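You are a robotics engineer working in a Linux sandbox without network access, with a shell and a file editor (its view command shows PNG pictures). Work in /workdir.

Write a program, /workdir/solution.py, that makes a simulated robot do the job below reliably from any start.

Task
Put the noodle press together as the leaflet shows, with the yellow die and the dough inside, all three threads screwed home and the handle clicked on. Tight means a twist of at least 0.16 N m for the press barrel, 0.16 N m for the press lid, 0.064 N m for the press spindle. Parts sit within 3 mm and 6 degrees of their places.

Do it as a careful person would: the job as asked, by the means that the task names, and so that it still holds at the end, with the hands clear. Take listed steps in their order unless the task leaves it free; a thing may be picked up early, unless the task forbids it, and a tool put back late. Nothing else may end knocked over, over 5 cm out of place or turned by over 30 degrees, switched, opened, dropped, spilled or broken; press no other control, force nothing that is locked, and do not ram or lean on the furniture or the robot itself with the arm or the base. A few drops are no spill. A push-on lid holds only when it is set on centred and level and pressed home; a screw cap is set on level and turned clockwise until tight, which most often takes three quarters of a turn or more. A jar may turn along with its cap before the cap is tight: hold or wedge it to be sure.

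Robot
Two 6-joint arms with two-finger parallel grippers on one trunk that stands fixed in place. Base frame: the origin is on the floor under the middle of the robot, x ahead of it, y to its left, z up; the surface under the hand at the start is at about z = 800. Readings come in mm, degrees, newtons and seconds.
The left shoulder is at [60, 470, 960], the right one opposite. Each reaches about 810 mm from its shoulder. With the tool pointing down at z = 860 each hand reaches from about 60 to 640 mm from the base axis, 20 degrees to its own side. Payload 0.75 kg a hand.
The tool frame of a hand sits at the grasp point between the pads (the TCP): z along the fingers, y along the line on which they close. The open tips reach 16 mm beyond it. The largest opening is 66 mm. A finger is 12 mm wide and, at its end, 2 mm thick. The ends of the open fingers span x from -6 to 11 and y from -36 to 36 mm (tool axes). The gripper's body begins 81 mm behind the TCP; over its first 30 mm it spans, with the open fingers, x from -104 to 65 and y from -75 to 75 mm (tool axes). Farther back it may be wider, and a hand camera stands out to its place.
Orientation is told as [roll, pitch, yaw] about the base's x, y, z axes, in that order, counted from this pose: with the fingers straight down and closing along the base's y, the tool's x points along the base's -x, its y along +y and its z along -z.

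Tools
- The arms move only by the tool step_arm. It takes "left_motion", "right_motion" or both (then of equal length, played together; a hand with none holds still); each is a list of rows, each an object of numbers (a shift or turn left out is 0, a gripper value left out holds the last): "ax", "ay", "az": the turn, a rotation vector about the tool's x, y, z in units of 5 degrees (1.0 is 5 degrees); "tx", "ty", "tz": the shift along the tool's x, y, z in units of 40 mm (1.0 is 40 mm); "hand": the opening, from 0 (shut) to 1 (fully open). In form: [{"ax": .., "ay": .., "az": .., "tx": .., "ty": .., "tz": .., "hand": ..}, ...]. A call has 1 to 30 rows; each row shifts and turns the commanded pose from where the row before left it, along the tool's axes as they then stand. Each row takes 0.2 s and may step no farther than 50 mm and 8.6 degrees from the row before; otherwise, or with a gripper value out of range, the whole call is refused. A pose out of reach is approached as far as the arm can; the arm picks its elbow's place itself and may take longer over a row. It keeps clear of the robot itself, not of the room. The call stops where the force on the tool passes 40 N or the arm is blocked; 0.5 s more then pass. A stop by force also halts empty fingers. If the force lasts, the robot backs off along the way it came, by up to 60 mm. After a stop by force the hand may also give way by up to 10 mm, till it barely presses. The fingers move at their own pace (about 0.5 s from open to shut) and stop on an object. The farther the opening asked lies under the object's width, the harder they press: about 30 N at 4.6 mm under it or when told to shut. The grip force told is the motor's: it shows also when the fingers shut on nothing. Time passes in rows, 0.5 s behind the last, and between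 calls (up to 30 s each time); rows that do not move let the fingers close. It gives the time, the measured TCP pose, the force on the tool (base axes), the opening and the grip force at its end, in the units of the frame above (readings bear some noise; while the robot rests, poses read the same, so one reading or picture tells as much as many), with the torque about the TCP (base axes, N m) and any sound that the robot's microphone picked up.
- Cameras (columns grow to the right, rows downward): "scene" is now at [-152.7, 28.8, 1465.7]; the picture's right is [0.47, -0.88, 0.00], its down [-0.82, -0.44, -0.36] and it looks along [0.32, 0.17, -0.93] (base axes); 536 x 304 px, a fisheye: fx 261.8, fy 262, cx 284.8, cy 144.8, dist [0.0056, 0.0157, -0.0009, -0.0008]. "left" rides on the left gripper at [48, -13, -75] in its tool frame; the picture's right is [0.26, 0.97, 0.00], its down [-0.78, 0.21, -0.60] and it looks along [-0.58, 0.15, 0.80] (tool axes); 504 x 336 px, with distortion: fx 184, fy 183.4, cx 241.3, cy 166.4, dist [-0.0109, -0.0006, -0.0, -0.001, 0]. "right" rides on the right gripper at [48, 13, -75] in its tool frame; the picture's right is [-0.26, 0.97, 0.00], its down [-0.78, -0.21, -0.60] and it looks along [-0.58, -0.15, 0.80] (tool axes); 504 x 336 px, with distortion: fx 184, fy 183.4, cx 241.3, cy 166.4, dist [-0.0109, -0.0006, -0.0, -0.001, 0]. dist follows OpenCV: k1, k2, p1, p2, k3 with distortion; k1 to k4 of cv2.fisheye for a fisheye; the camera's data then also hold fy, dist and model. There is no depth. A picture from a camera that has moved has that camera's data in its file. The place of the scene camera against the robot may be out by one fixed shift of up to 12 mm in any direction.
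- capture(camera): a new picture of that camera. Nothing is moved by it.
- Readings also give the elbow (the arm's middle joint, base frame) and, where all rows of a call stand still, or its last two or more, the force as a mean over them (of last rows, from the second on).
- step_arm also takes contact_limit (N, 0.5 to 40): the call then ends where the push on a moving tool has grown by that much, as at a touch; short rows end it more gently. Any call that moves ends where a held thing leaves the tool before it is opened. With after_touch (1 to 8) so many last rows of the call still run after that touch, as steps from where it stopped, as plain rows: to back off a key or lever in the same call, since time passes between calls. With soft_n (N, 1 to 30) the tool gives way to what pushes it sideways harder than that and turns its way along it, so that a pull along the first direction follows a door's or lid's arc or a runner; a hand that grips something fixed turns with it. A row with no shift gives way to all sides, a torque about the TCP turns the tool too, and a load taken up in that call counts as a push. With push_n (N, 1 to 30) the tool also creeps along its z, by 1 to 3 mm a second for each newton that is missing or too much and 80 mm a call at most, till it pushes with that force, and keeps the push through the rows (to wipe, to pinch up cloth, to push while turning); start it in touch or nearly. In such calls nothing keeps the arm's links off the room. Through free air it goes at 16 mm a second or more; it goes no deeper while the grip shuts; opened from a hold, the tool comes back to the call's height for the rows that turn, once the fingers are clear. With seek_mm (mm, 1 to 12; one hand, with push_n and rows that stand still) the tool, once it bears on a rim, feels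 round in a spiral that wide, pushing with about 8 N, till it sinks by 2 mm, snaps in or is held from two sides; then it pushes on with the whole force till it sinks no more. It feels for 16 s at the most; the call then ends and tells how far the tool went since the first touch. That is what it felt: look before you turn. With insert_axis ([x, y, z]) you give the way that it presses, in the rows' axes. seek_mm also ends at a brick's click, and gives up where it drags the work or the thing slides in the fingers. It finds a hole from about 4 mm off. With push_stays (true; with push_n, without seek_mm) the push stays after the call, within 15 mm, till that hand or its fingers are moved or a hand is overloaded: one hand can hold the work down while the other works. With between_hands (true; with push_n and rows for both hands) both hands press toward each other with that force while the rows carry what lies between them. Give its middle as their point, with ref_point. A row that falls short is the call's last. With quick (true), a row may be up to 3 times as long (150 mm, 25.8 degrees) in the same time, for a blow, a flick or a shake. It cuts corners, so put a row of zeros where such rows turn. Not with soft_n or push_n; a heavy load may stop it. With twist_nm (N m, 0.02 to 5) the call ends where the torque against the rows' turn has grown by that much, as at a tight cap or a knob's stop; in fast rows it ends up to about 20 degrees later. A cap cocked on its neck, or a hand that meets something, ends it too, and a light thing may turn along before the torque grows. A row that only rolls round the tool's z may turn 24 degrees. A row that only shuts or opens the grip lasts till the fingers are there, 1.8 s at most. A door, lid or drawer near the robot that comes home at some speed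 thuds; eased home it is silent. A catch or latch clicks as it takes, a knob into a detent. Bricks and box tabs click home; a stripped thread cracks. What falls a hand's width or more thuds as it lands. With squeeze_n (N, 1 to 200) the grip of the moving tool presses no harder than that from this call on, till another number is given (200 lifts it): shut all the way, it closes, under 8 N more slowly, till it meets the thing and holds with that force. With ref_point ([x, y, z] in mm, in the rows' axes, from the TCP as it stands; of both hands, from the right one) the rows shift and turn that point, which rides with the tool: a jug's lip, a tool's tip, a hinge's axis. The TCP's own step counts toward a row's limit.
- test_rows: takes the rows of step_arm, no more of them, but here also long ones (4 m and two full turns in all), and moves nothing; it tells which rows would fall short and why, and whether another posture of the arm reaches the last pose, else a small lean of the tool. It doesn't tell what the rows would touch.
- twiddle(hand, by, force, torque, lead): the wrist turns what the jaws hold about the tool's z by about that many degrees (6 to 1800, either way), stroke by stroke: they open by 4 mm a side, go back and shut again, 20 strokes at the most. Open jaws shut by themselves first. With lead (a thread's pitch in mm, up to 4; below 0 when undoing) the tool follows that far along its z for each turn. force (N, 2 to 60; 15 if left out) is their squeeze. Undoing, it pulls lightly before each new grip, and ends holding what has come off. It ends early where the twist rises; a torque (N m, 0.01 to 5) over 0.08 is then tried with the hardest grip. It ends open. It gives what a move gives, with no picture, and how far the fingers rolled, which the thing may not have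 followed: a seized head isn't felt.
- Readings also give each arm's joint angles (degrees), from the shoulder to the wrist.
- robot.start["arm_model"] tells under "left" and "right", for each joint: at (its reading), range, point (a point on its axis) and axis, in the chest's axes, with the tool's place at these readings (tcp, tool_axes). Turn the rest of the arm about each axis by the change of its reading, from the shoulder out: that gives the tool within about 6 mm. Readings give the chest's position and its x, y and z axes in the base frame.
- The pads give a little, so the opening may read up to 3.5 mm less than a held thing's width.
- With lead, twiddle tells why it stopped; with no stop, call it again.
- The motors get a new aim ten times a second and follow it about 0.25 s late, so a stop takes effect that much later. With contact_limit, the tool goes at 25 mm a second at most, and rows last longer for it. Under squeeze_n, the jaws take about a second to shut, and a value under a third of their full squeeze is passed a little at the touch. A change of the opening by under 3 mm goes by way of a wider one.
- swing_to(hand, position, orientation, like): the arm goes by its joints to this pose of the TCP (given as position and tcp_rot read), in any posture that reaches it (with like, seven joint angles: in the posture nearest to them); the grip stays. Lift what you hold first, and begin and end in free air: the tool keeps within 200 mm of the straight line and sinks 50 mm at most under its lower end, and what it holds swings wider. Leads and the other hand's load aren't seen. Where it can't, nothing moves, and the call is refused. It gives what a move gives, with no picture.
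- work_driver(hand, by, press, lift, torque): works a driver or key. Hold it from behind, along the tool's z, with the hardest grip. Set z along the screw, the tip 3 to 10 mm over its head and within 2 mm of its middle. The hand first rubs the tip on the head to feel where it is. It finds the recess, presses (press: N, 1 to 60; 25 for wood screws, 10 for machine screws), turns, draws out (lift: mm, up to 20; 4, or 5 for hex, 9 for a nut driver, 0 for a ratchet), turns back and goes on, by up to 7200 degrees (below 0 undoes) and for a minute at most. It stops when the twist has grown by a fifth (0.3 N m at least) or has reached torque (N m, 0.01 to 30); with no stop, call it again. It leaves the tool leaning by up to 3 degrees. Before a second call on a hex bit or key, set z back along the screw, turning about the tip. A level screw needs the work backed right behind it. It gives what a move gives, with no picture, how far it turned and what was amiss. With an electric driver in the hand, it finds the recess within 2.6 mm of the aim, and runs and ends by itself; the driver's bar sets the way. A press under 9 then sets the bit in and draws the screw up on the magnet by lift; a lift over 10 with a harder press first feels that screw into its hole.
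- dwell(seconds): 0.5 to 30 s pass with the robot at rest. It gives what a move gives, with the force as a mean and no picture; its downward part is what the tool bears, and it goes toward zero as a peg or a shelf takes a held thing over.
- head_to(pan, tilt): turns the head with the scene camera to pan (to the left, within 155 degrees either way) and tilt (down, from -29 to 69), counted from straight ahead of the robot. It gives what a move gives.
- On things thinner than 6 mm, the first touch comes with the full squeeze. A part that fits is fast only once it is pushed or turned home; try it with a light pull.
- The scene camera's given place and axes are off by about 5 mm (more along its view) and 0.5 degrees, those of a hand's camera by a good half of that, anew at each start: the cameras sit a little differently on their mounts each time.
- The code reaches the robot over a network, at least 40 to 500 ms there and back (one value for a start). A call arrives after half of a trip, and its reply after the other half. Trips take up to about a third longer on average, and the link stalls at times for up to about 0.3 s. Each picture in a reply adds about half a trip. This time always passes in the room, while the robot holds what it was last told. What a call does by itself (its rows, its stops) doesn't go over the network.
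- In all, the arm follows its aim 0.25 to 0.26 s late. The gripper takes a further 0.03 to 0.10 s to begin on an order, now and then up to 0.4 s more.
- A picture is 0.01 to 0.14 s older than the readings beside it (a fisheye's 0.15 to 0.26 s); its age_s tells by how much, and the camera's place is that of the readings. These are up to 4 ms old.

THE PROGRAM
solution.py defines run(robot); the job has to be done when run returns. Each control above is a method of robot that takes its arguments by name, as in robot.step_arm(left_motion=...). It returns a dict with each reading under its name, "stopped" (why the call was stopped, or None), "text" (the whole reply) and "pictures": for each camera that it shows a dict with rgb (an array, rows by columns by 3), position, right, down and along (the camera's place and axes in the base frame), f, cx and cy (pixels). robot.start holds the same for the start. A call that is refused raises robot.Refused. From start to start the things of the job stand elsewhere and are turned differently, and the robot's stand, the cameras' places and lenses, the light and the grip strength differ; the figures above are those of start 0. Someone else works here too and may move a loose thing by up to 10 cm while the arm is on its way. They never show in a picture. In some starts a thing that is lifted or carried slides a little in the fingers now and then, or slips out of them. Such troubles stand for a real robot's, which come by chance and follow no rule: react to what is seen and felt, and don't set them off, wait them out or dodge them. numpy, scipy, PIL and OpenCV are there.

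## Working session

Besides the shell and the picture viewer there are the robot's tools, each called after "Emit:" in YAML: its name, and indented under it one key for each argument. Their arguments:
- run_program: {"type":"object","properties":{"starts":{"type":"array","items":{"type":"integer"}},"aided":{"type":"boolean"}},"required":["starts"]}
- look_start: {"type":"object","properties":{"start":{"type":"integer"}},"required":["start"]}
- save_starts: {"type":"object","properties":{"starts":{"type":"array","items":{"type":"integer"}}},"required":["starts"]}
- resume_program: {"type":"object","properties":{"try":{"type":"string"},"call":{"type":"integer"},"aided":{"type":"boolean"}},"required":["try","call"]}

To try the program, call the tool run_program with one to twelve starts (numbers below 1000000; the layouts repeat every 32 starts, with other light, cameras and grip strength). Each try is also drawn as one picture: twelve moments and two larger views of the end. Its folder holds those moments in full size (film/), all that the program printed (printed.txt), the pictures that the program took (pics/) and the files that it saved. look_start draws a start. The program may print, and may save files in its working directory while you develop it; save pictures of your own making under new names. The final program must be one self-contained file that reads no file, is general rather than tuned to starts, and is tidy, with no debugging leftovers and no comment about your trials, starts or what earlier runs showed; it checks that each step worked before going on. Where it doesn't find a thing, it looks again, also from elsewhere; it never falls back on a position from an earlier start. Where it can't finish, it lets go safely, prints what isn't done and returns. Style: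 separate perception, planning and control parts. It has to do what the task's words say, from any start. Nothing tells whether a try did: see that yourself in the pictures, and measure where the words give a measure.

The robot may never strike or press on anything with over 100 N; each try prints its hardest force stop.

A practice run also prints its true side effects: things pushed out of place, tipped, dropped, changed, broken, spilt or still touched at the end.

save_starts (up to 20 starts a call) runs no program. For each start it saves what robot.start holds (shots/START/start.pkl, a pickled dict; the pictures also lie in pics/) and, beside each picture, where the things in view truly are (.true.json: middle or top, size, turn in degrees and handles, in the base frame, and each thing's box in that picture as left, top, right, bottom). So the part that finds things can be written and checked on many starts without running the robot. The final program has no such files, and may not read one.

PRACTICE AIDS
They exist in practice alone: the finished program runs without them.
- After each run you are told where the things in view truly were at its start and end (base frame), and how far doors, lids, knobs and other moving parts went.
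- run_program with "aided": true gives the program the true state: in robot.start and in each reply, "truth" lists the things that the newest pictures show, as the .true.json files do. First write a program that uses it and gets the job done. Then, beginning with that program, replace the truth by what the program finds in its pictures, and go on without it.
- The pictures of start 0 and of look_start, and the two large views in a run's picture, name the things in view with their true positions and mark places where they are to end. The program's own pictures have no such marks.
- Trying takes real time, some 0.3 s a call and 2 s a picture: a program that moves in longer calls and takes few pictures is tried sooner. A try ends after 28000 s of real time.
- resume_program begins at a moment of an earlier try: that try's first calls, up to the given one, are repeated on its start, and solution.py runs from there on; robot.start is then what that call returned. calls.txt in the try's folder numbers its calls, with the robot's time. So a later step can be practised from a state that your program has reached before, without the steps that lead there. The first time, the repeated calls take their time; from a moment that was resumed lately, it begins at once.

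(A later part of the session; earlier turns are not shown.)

Emit:
run_program:
  starts: [191,192,193,194,195,196,197,198,208,209,210,211]
  aided: true

```text
start 191: the program ran to its end; ended at 1171 s after 495 calls; force stops 0; side effects: none; picture: runs/038_start191/film.png
truly, at the start (base frame, mm): noodle press stand middle [353.0, 92.0, 841.0], turned -177.0 degrees; yellow noodle die middle [310.0, 415.0, 818.0], turned -36.0 degrees; dough log middle [495.0, 122.0, 825.0], turned 171.0 degrees; press piston middle [360.0, 220.0, 812.0], turned -15.0 degrees; press barrel middle [372.0, -37.0, 860.0], turned 168.0 degrees; press lid middle [486.0, -135.0, 822.0], turned 93.0 degrees; press spindle middle [257.0, -184.0, 846.0], turned 28.0 degrees; press handle middle [335.0, -142.0, 826.0], turned -57.0 degrees; white draining board middle [375.0, -125.0, 820.0], turned -90.0 degrees; blue noodle die middle [330.0, 337.0, 818.0], turned -90.0 degrees; white draining board middle [375.0, 411.0, 805.0], turned -90.0 degrees; large folded baking paper sheet middle [583.0, 75.0, 800.0], its own corners [[503.0, -105.0, 800.0], [503.0, -105.0, 800.0], [502.0, 255.0, 800.0], [502.0, 255.0, 800.0]], 52% lying open; green noodle die middle [331.0, 487.0, 818.0], turned -90.0 degrees; noodle press leaflet middle [590.0, 485.0, 933.0], turned -90.0 degrees; kettle switch middle [703.0, 282.0, 838.0], turned to 0.0 degrees (shut 0.0, open 14.0)
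truly, at the end (base frame, mm): noodle press stand middle [353.0, 92.0, 841.0], turned -177.0 degrees; press barrel middle [353.0, 92.0, 920.0], turned 118.0 degrees; press lid middle [353.0, 92.0, 974.0], turned 129.0 degrees; press spindle middle [353.0, 92.0, 1013.0], turned 61.0 degrees; press handle middle [353.0, 92.0, 1061.0], turned -177.0 degrees; green noodle die middle [331.0, 487.0, 818.0], turned -90.0 degrees; blue noodle die middle [330.0, 337.0, 818.0], turned -90.0 degrees; white draining board middle [375.0, 411.0, 805.0], turned -90.0 degrees; noodle press leaflet middle [590.0, 485.0, 933.0], turned -90.0 degrees
truly, parts that move: kettle switch turns from 0 (shut) to 14 (open) degrees: 0 at the start, 0 to 0 on the way, 0 at the end; kitchen scale tare button slides from 0 (shut) to 2 (open) mm: -0 at the start, -0 to -0 on the way, -0 at the end; left wide cupboard door turns from 0 (shut) to 108 (open) degrees: 0 at the start, 0 to 0 on the way, 0 at the end; top drawer slides from 0 (shut) to 595 (open) mm: 0 at the start, 0 to 0 on the way, 0 at the end; kettle lid turns from 0 (shut) to 82 (open) degrees: -0 at the start, -0 to -0 on the way, -0 at the end; right wide cupboard door turns from 0 (shut) to 108 (open) degrees: 0 at the start, 0 to 0 on the way, 0 at the end; second drawer slides from 0 (shut) to 595 (open) mm: 0 at the start, 0 to 0 on the way, 0 at the end
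[1170] The press is put together.

start 192: the program ran to its end; ended at 1070 s after 585 calls; force stops 0; side effects: none; picture: runs/038_start192/film.png
truly, at the start (base frame, mm): noodle press stand middle [346.0, 167.0, 841.0], turned -85.0 degrees; yellow noodle die middle [230.0, 424.0, 818.0], turned -53.0 degrees; dough log middle [345.0, 279.0, 821.0], turned 4.0 degrees; press piston middle [508.0, 213.0, 812.0], turned 88.0 degrees; press barrel middle [520.0, -5.0, 826.0], turned 91.0 degrees; press lid middle [230.0, 20.0, 824.0], turned -58.0 degrees; press spindle middle [232.0, 177.0, 846.0], turned -171.0 degrees; press handle middle [256.0, -151.0, 826.0], turned 32.0 degrees; white draining board middle [332.0, -68.0, 820.0], turned -91.0 degrees; noodle press leaflet middle [533.0, 526.0, 933.0], turned -92.0 degrees; white draining board middle [311.0, 424.0, 805.0], turned -88.0 degrees; blue noodle die middle [269.0, 348.0, 818.0], turned -88.0 degrees; green noodle die middle [263.0, 497.0, 818.0], turned -88.0 degrees; large folded baking paper sheet middle [531.0, 124.0, 800.0], its own corners [[449.0, -55.0, 800.0], [449.0, -55.0, 800.0], [453.0, 305.0, 800.0], [453.0, 305.0, 800.0]], 51% lying open; kettle lid middle [751.0, 384.0, 1015.0], turned to -0.0 degrees (shut 0.0, open 82.0); kettle switch middle [654.0, 332.0, 838.0], turned to 0.0 degrees (shut 0.0, open 14.0)
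truly, at the end (base frame, mm): noodle press stand middle [343.0, 166.0, 841.0], turned -87.0 degrees; press barrel middle [343.0, 166.0, 920.0], turned 127.0 degrees; press lid middle [343.0, 166.0, 974.0], turned 71.0 degrees; press spindle middle [343.0, 166.0, 1013.0], turned -68.0 degrees; press handle middle [343.0, 166.0, 1061.0], turned -87.0 degrees; green noodle die middle [263.0, 497.0, 818.0], turned -88.0 degrees; white draining board middle [311.0, 424.0, 805.0], turned -88.0 degrees; blue noodle die middle [262.0, 350.0, 818.0], turned -89.0 degrees; noodle press leaflet middle [533.0, 526.0, 933.0], turned -92.0 degrees
truly, parts that move: kettle lid turns from 0 (shut) to 82 (open) degrees: -0 at the start, -0 to -0 on the way, -0 at the end; kettle switch turns from 0 (shut) to 14 (open) degrees: 0 at the start, 0 to 0 on the way, 0 at the end; kitchen scale tare button slides from 0 (shut) to 2 (open) mm: -0 at the start, -0 to -0 on the way, -0 at the end
[1070] The press is put together.

start 193: the program ran to its end; ended at 1028 s after 536 calls; force stops 0; side effects: none; picture: runs/038_start193/film.png
truly, at the start (base frame, mm): noodle press stand middle [455.0, 198.0, 841.0], turned -88.0 degrees; yellow noodle die middle [461.0, 578.0, 808.0], turned -80.0 degrees; dough log middle [322.0, 280.0, 825.0], turned 102.0 degrees; press piston middle [335.0, 137.0, 812.0], turned -154.0 degrees; press barrel middle [586.0, -12.0, 850.0], turned 34.0 degrees; press lid middle [445.0, -212.0, 821.0], turned 68.0 degrees; press spindle middle [387.0, 67.0, 846.0], turned -150.0 degrees; press handle middle [311.0, -148.0, 816.0], turned 100.0 degrees; white draining board middle [425.0, -75.0, 820.0], turned -90.0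 degrees; blue noodle die middle [380.0, 340.0, 818.0], turned -90.0 degrees; white draining board middle [425.0, 415.0, 805.0], turned -90.0 degrees; green noodle die middle [380.0, 490.0, 818.0], turned -90.0 degrees; large folded baking paper sheet middle [632.0, 125.0, 800.0], its own corners [[553.0, -55.0, 800.0], [553.0, -55.0, 800.0], [552.0, 305.0, 800.0], [552.0, 305.0, 800.0]], 52% lying open
truly, at the end (base frame, mm): noodle press stand middle [455.0, 198.0, 841.0], turned -88.0 degrees; press barrel middle [455.0, 198.0, 920.0], turned -59.0 degrees; press lid middle [455.0, 198.0, 974.0], turned 96.0 degrees; press spindle middle [455.0, 198.0, 1013.0], turned -165.0 degrees; press handle middle [455.0, 198.0, 1061.0], turned 92.0 degrees; green noodle die middle [380.0, 490.0, 818.0], turned -90.0 degrees; blue noodle die middle [380.0, 340.0, 818.0], turned -90.0 degrees; white draining board middle [425.0, 415.0, 805.0], turned -90.0 degrees; noodle press leaflet middle [640.0, 535.0, 933.0], turned -90.0 degrees
truly, parts that move: kitchen scale tare button slides from 0 (shut) to 2 (open) mm: -0 at the start, -0 to -0 on the way, -0 at the end; kettle switch turns from 0 (shut) to 14 (open) degrees: 0 at the start, 0 to 0 on the way, 0 at the end; kettle lid turns from 0 (shut) to 82 (open) degrees: -0 at the start, -0 to -0 on the way, -0 at the end; left wide cupboard door turns from 0 (shut) to 108 (open) degrees: 0 at the start, 0 to 0 on the way, 0 at the end; top drawer slides from 0 (shut) to 595 (open) mm: 0 at the start, 0 to 0 on the way, 0 at the end; right wide cupboard door turns from 0 (shut) to 108 (open) degrees: 0 at the start, 0 to 0 on the way, 0 at the end; carton flap turns from 0 (shut) to 170 (open) degrees: 0 at the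 start, 0 to 0 on the way, 0 at the end; second drawer slides from 0 (shut) to 595 (open) mm: 0 at the start, 0 to 0 on the way, 0 at the end
[1028] The press is put together.

start 194: the program ran to its end; ended at 1191 s after 576 calls; force stops 0; side effects: none; picture: runs/038_start194/film.png
truly, at the start (base frame, mm): noodle press stand middle [385.0, 121.0, 841.0], turned -93.0 degrees; yellow noodle die middle [544.0, 110.0, 808.0], turned -94.0 degrees; dough log middle [285.0, 359.0, 835.0], turned -129.0 degrees; press piston middle [268.0, 128.0, 812.0], turned 99.0 degrees; press barrel middle [540.0, -8.0, 850.0], turned 170.0 degrees; press lid middle [426.0, -257.0, 822.0], turned -168.0 degrees; press spindle middle [257.0, -65.0, 846.0], turned 24.0 degrees; press handle middle [312.0, -224.0, 826.0], turned 72.0 degrees; white draining board middle [375.0, -125.0, 820.0], turned -90.0 degrees; blue noodle die middle [330.0, 290.0, 818.0], turned -90.0 degrees; white draining board middle [375.0, 365.0, 805.0], turned -90.0 degrees; green noodle die middle [330.0, 440.0, 818.0], turned -90.0 degrees; large folded baking paper sheet middle [582.0, 75.0, 800.0], its own corners [[503.0, -105.0, 800.0], [503.0, -105.0, 800.0], [502.0, 255.0, 800.0], [502.0, 255.0, 800.0]], 52% lying open
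truly, at the end (base frame, mm): noodle press stand middle [385.0, 121.0, 841.0], turned -93.0 degrees; press barrel middle [385.0, 121.0, 920.0], turned -177.0 degrees; press lid middle [385.0, 121.0, 974.0], turned 60.0 degrees; press spindle middle [385.0, 121.0, 1013.0], turned 81.0 degrees; press handle middle [385.0, 121.0, 1061.0], turned -93.0 degrees; green noodle die middle [330.0, 440.0, 818.0], turned -90.0 degrees; white draining board middle [375.0, 365.0, 805.0], turned -90.0 degrees; blue noodle die middle [330.0, 290.0, 818.0], turned -90.0 degrees; noodle press leaflet middle [590.0, 485.0, 933.0], turned -90.0 degrees
truly, parts that move: kettle switch turns from 0 (shut) to 14 (open) degrees: 0 at the start, 0 to 0 on the way, 0 at the end; kettle lid turns from 0 (shut) to 82 (open) degrees: -0 at the start, -0 to -0 on the way, -0 at the end; kitchen scale tare button slides from 0 (shut) to 2 (open) mm: -0 at the start, -0 to -0 on the way, -0 at the end; top drawer slides from 0 (shut) to 595 (open) mm: 0 at the start, 0 to 0 on the way, 0 at the end; left wide cupboard door turns from 0 (shut) to 108 (open) degrees: 0 at the start, 0 to 0 on the way, 0 at the end; right wide cupboard door turns from 0 (shut) to 108 (open) degrees: 0 at the start, 0 to 0 on the way, 0 at the end; second drawer slides from 0 (shut) to 595 (open) mm: 0 at the start, 0 to 0 on the way, 0 at the end
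[1056] handle: the fingers met something on the way to it
[1191] The press is put together.

start 195: the program ran to its end; ended at 1184 s after 587 calls; force stops 0; side effects: none; picture: runs/038_start195/film.png
truly, at the start (base frame, mm): noodle press stand middle [343.0, 161.0, 841.0], turned -99.0 degrees; yellow noodle die middle [233.0, 456.0, 818.0], turned 126.0 degrees; dough log middle [373.0, 347.0, 835.0], turned -60.0 degrees; press piston middle [216.0, 225.0, 812.0], turned -168.0 degrees; press barrel middle [406.0, -36.0, 860.0], turned -33.0 degrees; press lid middle [297.0, -210.0, 825.0], turned 40.0 degrees; press spindle middle [498.0, 187.0, 846.0], turned -5.0 degrees; press handle middle [215.0, 37.0, 816.0], turned 104.0 degrees; white draining board middle [345.0, -102.0, 820.0], turned -89.0 degrees; blue noodle die middle [266.0, 382.0, 818.0], turned -88.0 degrees; white draining board middle [308.0, 458.0, 805.0], turned -88.0 degrees; green noodle die middle [260.0, 532.0, 818.0], turned -88.0 degrees; large folded baking paper sheet middle [532.0, 125.0, 800.0], its own corners [[453.0, -55.0, 800.0], [453.0, -55.0, 800.0], [452.0, 305.0, 800.0], [452.0, 305.0, 800.0]], 52% lying open; noodle press leaflet middle [540.0, 535.0, 933.0], turned -90.0 degrees
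truly, at the end (base frame, mm): noodle press stand middle [343.0, 161.0, 841.0], turned -99.0 degrees; press barrel middle [343.0, 161.0, 920.0], turned -18.0 degrees; press lid middle [343.0, 161.0, 974.0], turned 107.0 degrees; press spindle middle [343.0, 161.0, 1013.0], turned -68.0 degrees; press handle middle [343.0, 161.0, 1061.0], turned 81.0 degrees; green noodle die middle [260.0, 532.0, 818.0], turned -88.0 degrees; blue noodle die middle [266.0, 382.0, 818.0], turned -88.0 degrees; white draining board middle [308.0, 458.0, 805.0], turned -88.0 degrees; noodle press leaflet middle [540.0, 535.0, 933.0], turned -90.0 degrees
truly, parts that move: kitchen scale tare button slides from 0 (shut) to 2 (open) mm: -0 at the start, -0 to -0 on the way, -0 at the end; kettle switch turns from 0 (shut) to 14 (open) degrees: 0 at the start, 0 to 0 on the way, 0 at the end; kettle lid turns from 0 (shut) to 82 (open) degrees: -0 at the start, -0 to -0 on the way, -0 at the end
[503] lid: the arm was stopped on its way
[519] lid: it cannot be set on the way it is held
[553] lid: it slipped out of the fingers
[737] spindle: it slipped out of the fingers
[1184] The press is put together.

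start 196: the program ran to its end; ended at 1149 s after 621 calls; force stops 0; side effects: none; picture: runs/038_start196/film.png
truly, at the start (base frame, mm): noodle press stand middle [435.0, 70.0, 841.0], turned -90.0 degrees; yellow noodle die middle [470.0, 435.0, 818.0], turned -12.0 degrees; dough log middle [421.0, 329.0, 835.0], turned 97.0 degrees; press piston middle [595.0, 97.0, 812.0], turned -45.0 degrees; press barrel middle [435.0, -44.0, 858.0], turned 0.0 degrees; press lid middle [444.0, -151.0, 825.0], turned 107.0 degrees; press spindle middle [326.0, 24.0, 846.0], turned -40.0 degrees; press handle middle [565.0, -329.0, 816.0], turned 88.0 degrees; white draining board middle [425.0, -175.0, 820.0], turned -90.0 degrees; blue noodle die middle [362.0, 266.0, 818.0], turned -97.0 degrees; white draining board middle [417.0, 334.0, 805.0], turned -97.0 degrees; green noodle die middle [382.0, 414.0, 818.0], turned -97.0 degrees; large folded baking paper sheet middle [632.0, 25.0, 800.0], its own corners [[553.0, -155.0, 800.0], [553.0, -155.0, 800.0], [552.0, 205.0, 800.0], [552.0, 205.0, 800.0]], 52% lying open
truly, at the end (base frame, mm): noodle press stand middle [377.0, 135.0, 841.0], turned -94.0 degrees; press barrel middle [377.0, 135.0, 920.0], turned 41.0 degrees; press lid middle [377.0, 135.0, 974.0], turned -148.0 degrees; press spindle middle [377.0, 135.0, 1013.0], turned -49.0 degrees; press handle middle [377.0, 135.0, 1061.0], turned -93.0 degrees; green noodle die middle [381.0, 416.0, 818.0], turned -97.0 degrees; white draining board middle [416.0, 336.0, 805.0], turned -97.0 degrees; blue noodle die middle [362.0, 267.0, 818.0], turned -97.0 degrees; noodle press leaflet middle [640.0, 435.0, 933.0],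 turned -90.0 degrees; dish cloth middle [199.0, 775.0, 811.0], its own corners [[146.0, 809.0, 801.0], [131.0, 741.0, 803.0], [226.0, 664.0, 803.0], [305.0, 872.0, 801.0]], 51% lying open
truly, parts that move: kettle switch turns from 0 (shut) to 14 (open) degrees: 0 at the start, 0 to 0 on the way, 0 at the end; kettle lid turns from 0 (shut) to 82 (open) degrees: -0 at the start, -0 to -0 on the way, -0 at the end; kitchen scale tare button slides from 0 (shut) to 2 (open) mm: -0 at the start, -0 to -0 on the way, -0 at the end; left wide cupboard door turns from 0 (shut) to 108 (open) degrees: 0 at the start, 0 to 0 on the way, 0 at the end; top drawer slides from 0 (shut) to 595 (open) mm: 0 at the start, 0 to 0 on the way, 0 at the end; second drawer slides from 0 (shut) to 595 (open) mm: 0 at the start, 0 to 0 on the way, 0 at the end; carton flap turns from 0 (shut) to 170 (open) degrees: 0 at the start, 0 to 0 on the way, 0 at the end; right wide cupboard door turns from 0 (shut) to 108 (open) degrees: 0 at the start, 0 to 0 on the way, 0 at the end
[1149] The press is put together.

start 197: the program ran to its end; ended at 1148 s after 549 calls; force stops 0; side effects: none; picture: runs/038_start197/film.png
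truly, at the start (base frame, mm): noodle press stand middle [463.0, 154.0, 841.0], turned 85.0 degrees; yellow noodle die middle [549.0, 509.0, 818.0], turned -79.0 degrees; dough log middle [437.0, 401.0, 835.0], turned 174.0 degrees; press piston middle [668.0, 221.0, 812.0], turned 166.0 degrees; press barrel middle [548.0, -10.0, 860.0], turned 118.0 degrees; press lid middle [550.0, -151.0, 825.0], turned 96.0 degrees; press spindle middle [463.0, -129.0, 856.0], turned -152.0 degrees; press handle middle [386.0, -80.0, 826.0], turned -64.0 degrees; blue noodle die middle [426.0, 327.0, 818.0], turned -91.0 degrees; white draining board middle [461.0, -72.0, 820.0], turned -89.0 degrees; white draining board middle [473.0, 401.0, 805.0], turned -91.0 degrees; green noodle die middle [430.0, 477.0, 818.0], turned -91.0 degrees; noodle press leaflet middle [690.0, 535.0, 933.0], turned -90.0 degrees
truly, at the end (base frame, mm): noodle press stand middle [429.0, 195.0, 841.0], turned 83.0 degrees; press barrel middle [429.0, 195.0, 920.0], turned 67.0 degrees; press lid middle [429.0, 195.0, 974.0], turned -31.0 degrees; press spindle middle [429.0, 195.0, 1013.0], turned -89.0 degrees; press handle middle [429.0, 195.0, 1061.0], turned -97.0 degrees; green noodle die middle [430.0, 477.0, 818.0], turned -91.0 degrees; blue noodle die middle [426.0, 327.0, 818.0], turned -91.0 degrees; white draining board middle [473.0, 401.0, 805.0], turned -91.0 degrees
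truly, parts that move: kitchen scale tare button slides from 0 (shut) to 2 (open) mm: -0 at the start, -0 to -0 on the way, -0 at the end; kettle switch turns from 0 (shut) to 14 (open) degrees: 0 at the start, 0 to 0 on the way, 0 at the end; kettle lid turns from 0 (shut) to 82 (open) degrees: -0 at the start, -0 to -0 on the way, -0 at the end; top drawer slides from 0 (shut) to 595 (open) mm: 0 at the start, 0 to 0 on the way, 0 at the end; left wide cupboard door turns from 0 (shut) to 108 (open) degrees: 0 at the start, 0 to 0 on the way, 0 at the end; second drawer slides from 0 (shut) to 595 (open) mm: 0 at the start, 0 to 0 on the way, 0 at the end
[1148] The press is put together.

start 198: the program ran to its end; ended at 1277 s after 517 calls; force stops 0; side effects: none; picture: runs/038_start198/film.png
truly, at the start (base frame, mm): noodle press stand middle [407.0, 185.0, 841.0], turned -77.0 degrees; yellow noodle die middle [462.0, 538.0, 818.0], turned 148.0 degrees; dough log middle [488.0, 376.0, 835.0], turned 27.0 degrees; press piston middle [545.0, 173.0, 812.0], turned -88.0 degrees; press barrel middle [494.0, 28.0, 860.0], turned -176.0 degrees; press lid middle [567.0, -233.0, 815.0], turned -117.0 degrees; press spindle middle [609.0, -41.0, 846.0], turned -93.0 degrees; press handle middle [352.0, -164.0, 826.0], turned -73.0 degrees; blue noodle die middle [383.0, 362.0, 818.0], turned -88.0 degrees; white draining board middle [425.0, 438.0, 805.0], turned -88.0 degrees; green noodle die middle [377.0, 512.0, 818.0], turned -88.0 degrees; large folded baking paper sheet middle [632.0, 125.0, 800.0], its own corners [[553.0, -55.0, 800.0], [553.0, -55.0, 800.0], [552.0, 305.0, 800.0], [552.0, 305.0, 800.0]], 52% lying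 open; noodle press leaflet middle [640.0, 535.0, 933.0], turned -90.0 degrees; white draining board middle [425.0, -75.0, 820.0], turned -90.0 degrees; kettle switch middle [754.0, 332.0, 838.0], turned to 0.0 degrees (shut 0.0, open 14.0)
truly, at the end (base frame, mm): noodle press stand middle [407.0, 185.0, 841.0], turned -77.0 degrees; press barrel middle [407.0, 185.0, 920.0], turned -177.0 degrees; press lid middle [407.0, 185.0, 974.0], turned 51.0 degrees; press spindle middle [609.0, -41.0, 846.0], turned -93.0 degrees; press handle middle [352.0, -164.0, 826.0], turned -73.0 degrees; green noodle die middle [377.0, 512.0, 818.0], turned -88.0 degrees; blue noodle die middle [383.0, 362.0, 818.0], turned -88.0 degrees; white draining board middle [425.0, 438.0, 805.0], turned -88.0 degrees; noodle press leaflet middle [640.0, 535.0, 933.0], turned -90.0 degrees
truly, parts that move: kettle switch turns from 0 (shut) to 14 (open) degrees: 0 at the start, 0 to 0 on the way, 0 at the end; kitchen scale tare button slides from 0 (shut) to 2 (open) mm: -0 at the start, -0 to -0 on the way, -0 at the end; kettle lid turns from 0 (shut) to 82 (open) degrees: -0 at the start, -0 to -0 on the way, -0 at the end; top drawer slides from 0 (shut) to 595 (open) mm: 0 at the start, 0 to 0 on the way, 0 at the end; carton flap turns from 0 (shut) to 170 (open) degrees: 0 at the start, 0 to 0 on the way, 0 at the end; second drawer slides from 0 (shut) to 595 (open) mm: 0 at the start, 0 to 0 on the way, 0 at the end
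[493] lid: it is no longer where it was
[561] lid: the fingers did not close on it as they should
[849] spindle: it is no longer where it was
[888] spindle: it is no longer where it was
[928] spindle: it is no longer where it was
[968] spindle: it is no longer where it was
[1009] spindle: it is no longer where it was
[1073] spindle: it is no longer where it was
[1117] spindle: it is no longer where it was
[1156] spindle: it is no longer where it was
[1197] spindle: it is no longer where it was
[1260] spindle: it is no longer where it was
[1277] Not done: spindle, handle

start 208: the program ran to its end; ended at 1047 s after 509 calls; force stops 0; side effects: none; picture: runs/038_start208/film.png
truly, at the start (base frame, mm): noodle press stand middle [361.0, 156.0, 841.0], turned -82.0 degrees; yellow noodle die middle [218.0, 306.0, 813.0], turned -88.0 degrees; dough log middle [384.0, 273.0, 829.0], turned 171.0 degrees; press piston middle [338.0, 412.0, 822.0], turned -79.0 degrees; press barrel middle [360.0, -160.0, 860.0], turned 131.0 degrees; press lid middle [270.0, -135.0, 825.0], turned -28.0 degrees; press spindle middle [232.0, 123.0, 846.0], turned -146.0 degrees; press handle middle [466.0, -212.0, 816.0], turned 80.0 degrees; white draining board middle [321.0, -84.0, 820.0], turned -90.0 degrees; blue noodle die middle [280.0, 340.0, 818.0], turned -90.0 degrees; white draining board middle [325.0, 415.0, 805.0], turned -90.0 degrees; green noodle die middle [280.0, 490.0, 818.0], turned -90.0 degrees; large folded baking paper sheet middle [532.0, 125.0, 800.0], its own corners [[453.0, -55.0, 800.0], [453.0, -55.0, 800.0], [452.0, 305.0, 800.0], [452.0, 305.0, 800.0]], 52% lying open; noodle press leaflet middle [540.0, 535.0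, 933.0], turned -90.0 degrees; kettle switch middle [654.0, 332.0, 838.0], turned to 0.0 degrees (shut 0.0, open 14.0); unwrapped baking paper roll middle [665.0, -115.0, 825.0], turned 0.0 degrees
truly, at the end (base frame, mm): noodle press stand middle [361.0, 156.0, 841.0], turned -82.0 degrees; press barrel middle [361.0, 156.0, 920.0], turned -140.0 degrees; press lid middle [361.0, 156.0, 974.0], turned 119.0 degrees; press spindle middle [361.0, 156.0, 1013.0], turned -128.0 degrees; press handle middle [361.0, 156.0, 1061.0], turned 98.0 degrees; green noodle die middle [280.0, 490.0, 818.0], turned -90.0 degrees; white draining board middle [325.0, 415.0, 805.0], turned -90.0 degrees; blue noodle die middle [280.0, 340.0, 818.0], turned -90.0 degrees; noodle press leaflet middle [540.0, 535.0, 933.0], turned -90.0 degrees
truly, parts that move: kettle switch turns from 0 (shut) to 14 (open) degrees: 0 at the start, 0 to 0 on the way, 0 at the end; kitchen scale tare button slides from 0 (shut) to 2 (open) mm: -0 at the start, -0 to -0 on the way, -0 at the end; kettle lid turns from 0 (shut) to 82 (open) degrees: -0 at the start, -0 to -0 on the way, -0 at the end; carton flap turns from 0 (shut) to 170 (open) degrees: 0 at the start, 0 to 0 on the way, 0 at the end
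[1047] The press is put together.

start 209: the program ran to its end; ended at 1099 s after 565 calls; force stops 0; side effects: none; picture: runs/038_start209/film.png
truly, at the start (base frame, mm): noodle press stand middle [358.0, 49.0, 841.0], turned 0.0 degrees; yellow noodle die middle [321.0, 498.0, 808.0], turned -138.0 degrees; dough log middle [259.0, 327.0, 835.0], turned 126.0 degrees; press piston middle [325.0, 191.0, 818.0], turned 61.0 degrees; press barrel middle [570.0, -7.0, 850.0], turned 25.0 degrees; press lid middle [361.0, -132.0, 825.0], turned -65.0 degrees; press spindle middle [350.0, -260.0, 856.0], turned -98.0 degrees; press handle middle [307.0, -349.0, 816.0], turned -19.0 degrees; blue noodle die middle [261.0, 250.0, 818.0], turned -93.0 degrees; white draining board middle [310.0, 323.0, 805.0], turned -93.0 degrees; white draining board middle [317.0, -170.0, 820.0], turned -91.0 degrees; green noodle die middle [269.0, 400.0, 818.0], turned -93.0 degrees; large folded baking paper sheet middle [532.0, 25.0, 800.0], its own corners [[453.0, -155.0, 800.0], [453.0, -155.0, 800.0], [452.0, 205.0, 800.0], [452.0, 205.0, 800.0]], 52% lying open; noodle press leaflet middle [526.0, 454.0, 933.0], turned -91.0 degrees; kettle switch middle [653.0, 233.0, 838.0], turned to 0.0 degrees (shut 0.0, open 14.0)
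truly, at the end (base frame, mm): noodle press stand middle [288.0, 54.0, 841.0], turned 1.0 degrees; press barrel middle [288.0, 54.0, 920.0], turned -12.0 degrees; press lid middle [288.0, 54.0, 974.0], turned -72.0 degrees; press spindle middle [288.0, 54.0, 1013.0], turned 56.0 degrees; press handle middle [288.0, 54.0, 1061.0], turned -147.0 degrees; green noodle die middle [269.0, 400.0, 818.0], turned -93.0 degrees; noodle press leaflet middle [526.0, 454.0, 933.0], turned -91.0 degrees; white draining board middle [310.0, 323.0, 805.0], turned -93.0 degrees; blue noodle die middle [261.0, 250.0, 818.0], turned -93.0 degrees; white draining board middle [317.0, -170.0, 820.0], turned -91.0 degrees
truly, parts that move: kettle switch turns from 0 (shut) to 14 (open) degrees: 0 at the start, 0 to 0 on the way, 0 at the end; kitchen scale tare button slides from 0 (shut) to 2 (open) mm: -0 at the start, -0 to -0 on the way, -0 at the end; kettle lid turns from 0 (shut) to 82 (open) degrees: -0 at the start, -0 to -0 on the way, -0 at the end
[1099] The press is put together.

start 210: the program ran to its end; ended at 1002 s after 499 calls; force stops 0; side effects: none; picture: runs/038_start210/film.png
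truly, at the start (base frame, mm): noodle press stand middle [335.0, 70.0, 841.0], turned -90.0 degrees; yellow noodle die middle [348.0, 337.0, 818.0], turned -100.0 degrees; dough log middle [350.0, 427.0, 835.0], turned -90.0 degrees; press piston middle [347.0, 236.0, 822.0], turned 67.0 degrees; press barrel middle [309.0, -366.0, 826.0], turned 177.0 degrees; press lid middle [343.0, -85.0, 825.0], turned 127.0 degrees; press spindle middle [227.0, -95.0, 856.0], turned -48.0 degrees; press handle middle [433.0, -216.0, 816.0], turned 104.0 degrees; blue noodle die middle [263.0, 271.0, 818.0], turned -90.0 degrees; white draining board middle [308.0, 346.0, 805.0], turned -90.0 degrees; white draining board middle [309.0, -181.0, 820.0], turned -92.0 degrees; noodle press leaflet middle [519.0, 429.0, 933.0], turned -89.0 degrees; green noodle die middle [263.0, 421.0, 818.0], turned -90.0 degrees; large folded baking paper sheet middle [532.0, 25.0, 800.0], its own corners [[453.0, -155.0, 800.0], [453.0, -155.0, 800.0], [452.0, 205.0, 800.0], [452.0, 205.0, 800.0]], 52% lying open; kettle switch middle [653.0, 232.0, 838.0], turned to 0.0 degrees (shut 0.0, open 14.0); kettle lid middle [751.0, 284.0, 1015.0], turned to -0.0 degrees (shut 0.0, open 82.0)
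truly, at the end (base frame, mm): noodle press stand middle [335.0, 70.0, 841.0], turned -90.0 degrees; press barrel middle [335.0, 70.0, 920.0], turned 106.0 degrees; press lid middle [335.0, 70.0, 974.0], turned 155.0 degrees; press spindle middle [335.0, 70.0, 1013.0], turned 21.0 degrees; press handle middle [335.0, 70.0, 1061.0], turned -120.0 degrees; green noodle die middle [263.0, 421.0, 818.0], turned -90.0 degrees; noodle press leaflet middle [519.0, 429.0, 933.0], turned -89.0 degrees; white draining board middle [308.0, 346.0, 805.0], turned -90.0 degrees; blue noodle die middle [263.0, 271.0, 818.0], turned -90.0 degrees; white draining board middle [309.0, -181.0, 820.0], turned -92.0 degrees
truly, parts that move: kettle switch turns from 0 (shut) to 14 (open) degrees: 0 at the start, 0 to 0 on the way, 0 at the end; kettle lid turns from 0 (shut) to 82 (open) degrees: -0 at the start, -0 to -0 on the way, -0 at the end; kitchen scale tare button slides from 0 (shut) to 2 (open) mm: -0 at the start, -0 to -0 on the way, -0 at the end; carton flap turns from 0 (shut) to 170 (open) degrees: 0 at the start, 0 to 0 on the way, 0 at the end
[942] handle: there is no way for the arm
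[1002] The press is put together.

start 211: the program ran to its end; ended at 1134 s after 568 calls; force stops 0; side effects: none; picture: runs/038_start211/film.png
truly, at the start (base frame, mm): noodle press stand middle [433.0, 69.0, 841.0], turned 22.0 degrees; yellow noodle die middle [429.0, 230.0, 818.0], turned 14.0 degrees; dough log middle [497.0, 329.0, 835.0], turned -178.0 degrees; press piston middle [481.0, 439.0, 818.0], turned 166.0 degrees; press barrel middle [519.0, -138.0, 860.0], turned -48.0 degrees; press lid middle [440.0, -344.0, 815.0], turned -99.0 degrees; press spindle middle [360.0, -67.0, 856.0], turned -79.0 degrees; press handle middle [418.0, -176.0, 826.0], turned -126.0 degrees; blue noodle die middle [366.0, 248.0, 818.0], turned -96.0 degrees; white draining board middle [425.0, -175.0, 820.0], turned -90.0 degrees; white draining board middle [418.0, 319.0, 805.0], turned -96.0 degrees; green noodle die middle [381.0, 398.0, 818.0], turned -96.0 degrees; large folded baking paper sheet middle [632.0, 25.0, 800.0], its own corners [[553.0, -155.0, 800.0], [553.0, -155.0, 800.0], [552.0, 205.0, 800.0], [552.0, 205.0, 800.0]], 52% lying open
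truly, at the end (base frame, mm): noodle press stand middle [403.0, 95.0, 841.0], turned 20.0 degrees; press barrel middle [403.0, 95.0, 920.0], turned -95.0 degrees; press lid middle [403.0, 95.0, 974.0], turned -172.0 degrees; press spindle middle [403.0, 95.0, 1013.0], turned -52.0 degrees; press handle middle [403.0, 95.0, 1061.0], turned -160.0 degrees; green noodle die middle [381.0, 398.0, 818.0], turned -96.0 degrees; white draining board middle [418.0, 319.0, 805.0], turned -96.0 degrees; blue noodle die middle [366.0, 248.0, 818.0], turned -96.0 degrees; noodle press leaflet middle [640.0, 435.0, 933.0], turned -90.0 degrees; dish cloth middle [199.0, 775.0, 811.0], its own corners [[146.0, 809.0, 801.0], [131.0, 741.0, 803.0], [226.0, 664.0, 803.0], [305.0, 872.0, 801.0]], 51% lying open
truly, parts that move: kettle switch turns from 0 (shut) to 14 (open) degrees: 0 at the start, 0 to 0 on the way, 0 at the end; kettle lid turns from 0 (shut) to 82 (open) degrees: -0 at the start, -0 to -0 on the way, -0 at the end; kitchen scale tare button slides from 0 (shut) to 2 (open) mm: -0 at the start, -0 to -0 on the way, -0 at the end; top drawer slides from 0 (shut) to 595 (open) mm: 0 at the start, 0 to 0 on the way, 0 at the end; left wide cupboard door turns from 0 (shut) to 108 (open) degrees: 0 at the start, 0 to 0 on the way, 0 at the end; second drawer slides from 0 (shut) to 595 (open) mm: 0 at the start, 0 to 0 on the way, 0 at the end; right wide cupboard door turns from 0 (shut) to 108 (open) degrees: 0 at the start, 0 to 0 on the way, 0 at the end
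[1134] The press is put together.
```

```bash
cd /workdir; dev/s 038_start198 '> carry_out spindle' 'PRINT 112' 70
```

```text
> carry_out spindle t=817.1
dragging now 1.50 stay 
@99 examine spindle r60 s0.79 [617.3 -47 847.3] t1 T[609 -41 846] t0 y-93 z0
direct 3.46 left w26 lean60 tool-tilt60 hd-30
@100 refine pick n1 s0.19 sh1.00 d[-5.2 -5.7 -6.4 -3.4 0 -0] 
PRINT 848.7 spindle: it is no longer where it was
> carry_out spindle t=853.1
dragging now 1.50 stay 
@102 examine spindle r60 s0.80 [617 -47 847.2] t1 T[609 -41 846] t0 y-93 z0
direct 2.96 left w26 lean60 tool-tilt60 hd-27
@103 refine pick n1 s0.19 sh1.00 d[-7.4 -4.4 -7.2 -1.5 0.4 0] 
PRINT 888.4 spindle: it is no longer where it was
> carry_out spindle t=892.5
dragging now 1.50 stay 
@105 examine spindle r60 s0.79 [616.8 -47.2 847.1] t1 T[609 -41 846] t0 y-93 z0
direct 2.89 left w26 lean60 tool-tilt60 hd-24
@106 refine pick n1 s0.12 sh1.00 d[-6.1 -4.8 -4.7 -1.4 0.5 -0] 
PRINT 928.2 spindle: it is no longer where it was
> carry_out spindle t=932.5
dragging now 1.50 stay 
@108 examine spindle r60 s0.80 [616.6 -47.2 847.9] t1 T[609 -41 846] t0 y-93 z0
direct 3.33 left w26 lean60 tool-tilt60 hd-30
@109 refine pick n1 s0.18 sh1.00 d[-6.4 -3.8 -7.7 -0.9 0.5 -0] 
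PRINT 968 spindle: it is no longer where it was
> carry_out spindle t=972.5
dragging now 1.50 stay 
@111 examine spindle r60 s0.79 [617 -47.6 847.5] t1 T[609 -41 846] t0 y-93 z0
direct 2.91 left w26 lean60 tool-tilt60 hd-26
@112 refine pick n1 s0.06 sh1.00 d[-8.8 -4.2 -6.4 -1.1 2.1 -0] 
PRINT 1009.3 spindle: it is no longer where it was
> carry_out spindle t=1013.6
dragging now 1.50 stay 
@114 examine spindle r60 s0.79 [617.1 -47.4 847.2] t1 T[609 -41 846] t0 y-93 z0
direct 5.44 left w26 lean60 tool-tilt60 hd-33
relay 9.35 left w26 lean60 tool-tilt60 hd-33
@115 refine pick n1 s0.36 sh1.00 d[-8.4 -8.5 -9.6 -4.2 0 -0] 
PRINT 1073 spindle: it is no longer where it was
> carry_out spindle t=1077.3
dragging now 1.50 stay 
@117 examine spindle r60 s0.80 [617.1 -47.4 847.6] t1 T[609 -41 846] t0 y-93 z0
direct 3.43 left w26 lean60 tool-tilt60 hd-30
@118 refine pick n1 s0.20 sh1.00 d[-7.7 -5 -9.9 -1.4 0.3 0] 
PRINT 1116.7 spindle: it is no longer where it was
> carry_out spindle t=1121.1
dragging now 1.50 stay 
@120 examine spindle r60 s0.78 [617 -47.2 847.3] t1 T[609 -41 846] t0 y-93 z0
direct 2.90 left w26 lean60 tool-tilt60 hd-26
@121 refine pick n1 s0.23 sh1.00 d[-9.8 -4.9 -9.4 -1.1 0.3 0] 
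PRINT 1156.2 spindle: it is no longer where it was
> carry_out spindle t=1160.7
dragging now 1.50 stay 
@123 examine spindle r60 s0.80 [617 -47.3 847.1] t1 T[609 -41 846] t0 y-93 z0
direct 2.91 left w26 lean60 tool-tilt60 hd-24
@124 refine pick n1 s0.13 sh1.00 d[-8.3 -6 -7.9 -2.9 1.3 -0] 
PRINT 1196.7 spindle: it is no longer where it was
> carry_out spindle t=1201.2
dragging now 1.50 stay 
@126 examine spindle r60 s0.80 [616.7 -47.2 847.5] t1 T[609 -41 846] t0 y-93 z0
direct 4.29 left w26 lean60 tool-tilt60 hd-31
relay 8.90 left w26 lean60 tool-tilt60 hd-31
@127 refine pick n1 s0.32 sh1.00 d[-7.4 -8.5 -7.7 -4.2 0.5 -0] 
PRINT 1259.8 spindle: it is no longer where it was
PRINT 1276.6 Not done: spindle handle
END t 1276.6 302.712104625
```

```bash
cd /workdir; dev/s 038_start198 '> carry_out lid' '> set_on lid' 60
```

```text
> carry_out lid t=453.2
dragging now 1.50 stay 
@66 examine lid r60 s0.73 [567.8 -234.1 830] t1 T[567 -233 815] t0 y-117 z0
direct inf none
relay 3.09 right w26 lean15 tool-tilt15 hd23
@67 refine pick n1 s0.00 sh1.00 d[-1 -0.4 -0.2 0.2 -0.3 -0] 
PRINT 492.9 lid: it is no longer where it was
> carry_out lid t=497.2
dragging now 1.50 stay 
@69 examine lid r60 s0.82 [498.1 -256.4 830.6] t16 T[496 -254 815] t0 y-116 z0
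@71 examine lid r60 s0.77 [493.1 -259.5 827] t1 T[496 -254 815] t0 y-116 z0
direct inf none
relay 3.09 right w26 lean15 tool-tilt15 hd20
@72 refine pick n1 s0.89 sh0.98 d[11.2 6.3 -9.8 -0.3 0.5 0] 
refine pick n3 s0.41 sh1.00 d[0.1 -0.1 -0.3 -0.4 0.2 0] 
approach True [-2.2 -0.1 -1.2 0 -0.4 -0.2] 
PRINT 561.2 lid: the fingers did not close on it as they should
> carry_out lid t=565.1
dragging now 1.50 stay 
@74 examine lid r60 s0.87 [483.2 -255.1 824.7] t1 T[487 -254 815] t0 y-112 z0
direct inf none
relay 3.11 right w26 lean15 tool-tilt15 hd60
@75 refine pick n1 s0.90 sh1.00 d[8.4 1.5 -8.6 0.4 0.4 0] 
refine pick n3 s0.90 sh1.00 d[-0.2 0 0.1 -0.2 0.4 0] 
approach True [-0.3 -0.1 -0.8 -0.1 0.2 0.1] 
@76 refit_held lid s0.82 sh0.80 d[0.4 3.7 0.3 2.5 2.8 -0.4] [481 -244.8 864] t4 T[480 -252 864] t1 y-102 z48 
> put_down 
resting_place [456 -28 825.8] t0
@77 refit_held lid s0.83 sh0.82 d[2.8 -0.6 -2.8 -1.9 -7.2 0.3] [459.7 -26.1 854.8] t8 T[457 -32 854] t9 y-114 z33 
lower -0.6 (to -26) miss[-0.4 -3.9] touch[458.7 -32.8 841] 
@79 examine lid r60 s0.70 [456.6 -41.1 838.4] t6 T[453 -37 825] t0 y-114 z10
direct 1.21 left w26 lean30 tool-tilt25 hd-69
@80 refine pick n1 s0.88 sh1.00 d[7.3 0.3 -15.9 2.5 5.2 -0] 
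refine pick n3 s0.64 sh1.00 d[-0.3 0.2 -0.2 0.7 1.1 0] 
approach True [0.7 0 0 0.1 0.2 -0.4] 
@81 refit_held lid s0.74 sh0.74 d[-0.7 0 0.7 -0.5 0.3 0] [453.5 -29.9 868] t0 T[451 -36 870] t0 y-115 z54 
dragging now 1.50 stay 
> set_on lid t=665.1
```

```bash
cd /workdir; dev/s 038_start198 'mount' '> carry_out die' 60 | cut -c1-130; grep -n "capture right 72" -A14 runs/038_start198/log.txt | cut -c1-190; python3 dev/sh.py 038_start198 72 75 99 100 115 127 z=70
```

```text
399:  #239 capture right 72
400-refine pick n1 s0.89 sh0.98 d[11.2  6.3 -9.8 -0.3  0.5  0. ] 
401-refine pick n3 s0.41 sh1.00 d[ 0.1 -0.1 -0.3 -0.4  0.2  0. ] 
402-  #240 553.1 step {'right_m': 2} [490.1, -255.9, 883.3] [3.0, -14.3, 12.7] F [-3.2, -1.3, 0.4] T [0.0, 0.08, 0.01] o 44.0 0.2  
403-  #241 554.4 step {'right_m': 2} [497.0, -254.2, 862.3] [2.7, -14.0, 12.6] F [-2.3, -1.6, -0.2] T [-0.01, -0.02, 0.02] o 44.0 0.1  
404-  #242 556.3 step {'right_m': 5, 'contact': 6} [497.0, -254.7, 847.4] [2.8, -13.4, 12.2] F [0.1, 0.1, 0.7] T [0.0, 0.1, -0.04] o 44.0 0.1  
405-  #243 557.7 step {'right_m': 3, 'contact': 6} [502.1, -252.4, 841.9] [2.7, -13.9, 12.7] F [-3.1, -1.6, 0.3] T [-0.01, 0.08, -0.02] o 44.0 0.1  
406-  #244 558.9 step {'right_m': 2, 'contact': 6} [502.7, -252.1, 840.4] [2.8, -14.3, 12.6] F [-0.2, -0.4, 1.3] T [0.07, -0.04, -0.06] o 44.0 0.0  
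407-approach True [-2.2 -0.1 -1.2 -0.  -0.4 -0.2] 
408-  #245 560.0 step {'right_m': 1} [502.7, -252.1, 840.0] [2.9, -14.3, 12.5] F [2.3, 0.6, 2.7] T [-0.16, 0.16, -0.01] o 16.8 32.7  
409-  #246 561.2 step {'right_m': 1} [502.5, -252.8, 839.3] [2.9, -14.3, 12.4] F [0.1, -0.6, 1.1] T [0.01, 0.01, -0.01] o 43.8 0.1  
410-PRINT 561.2 lid: the fingers did not close on it as they should
411-> recover 
412-  #247 562.4 dwel {'seconds': 0.5} [270.5, 464.9, 1127.6] [-1.7, -2.4, -1.6] F [-0.1, -0.7, -0.2] T [-0.03, 0.01, 0.0] o 28.1 0.1  
413-  #248 564.0 step {'right_m': 4} [493.2, -255.7, 865.7] [2.9, -13.8, 12.3] F [3.9, 1.8, -2.4] T [0.02, -0.09, 0.02] o 43.8 0.1  
```

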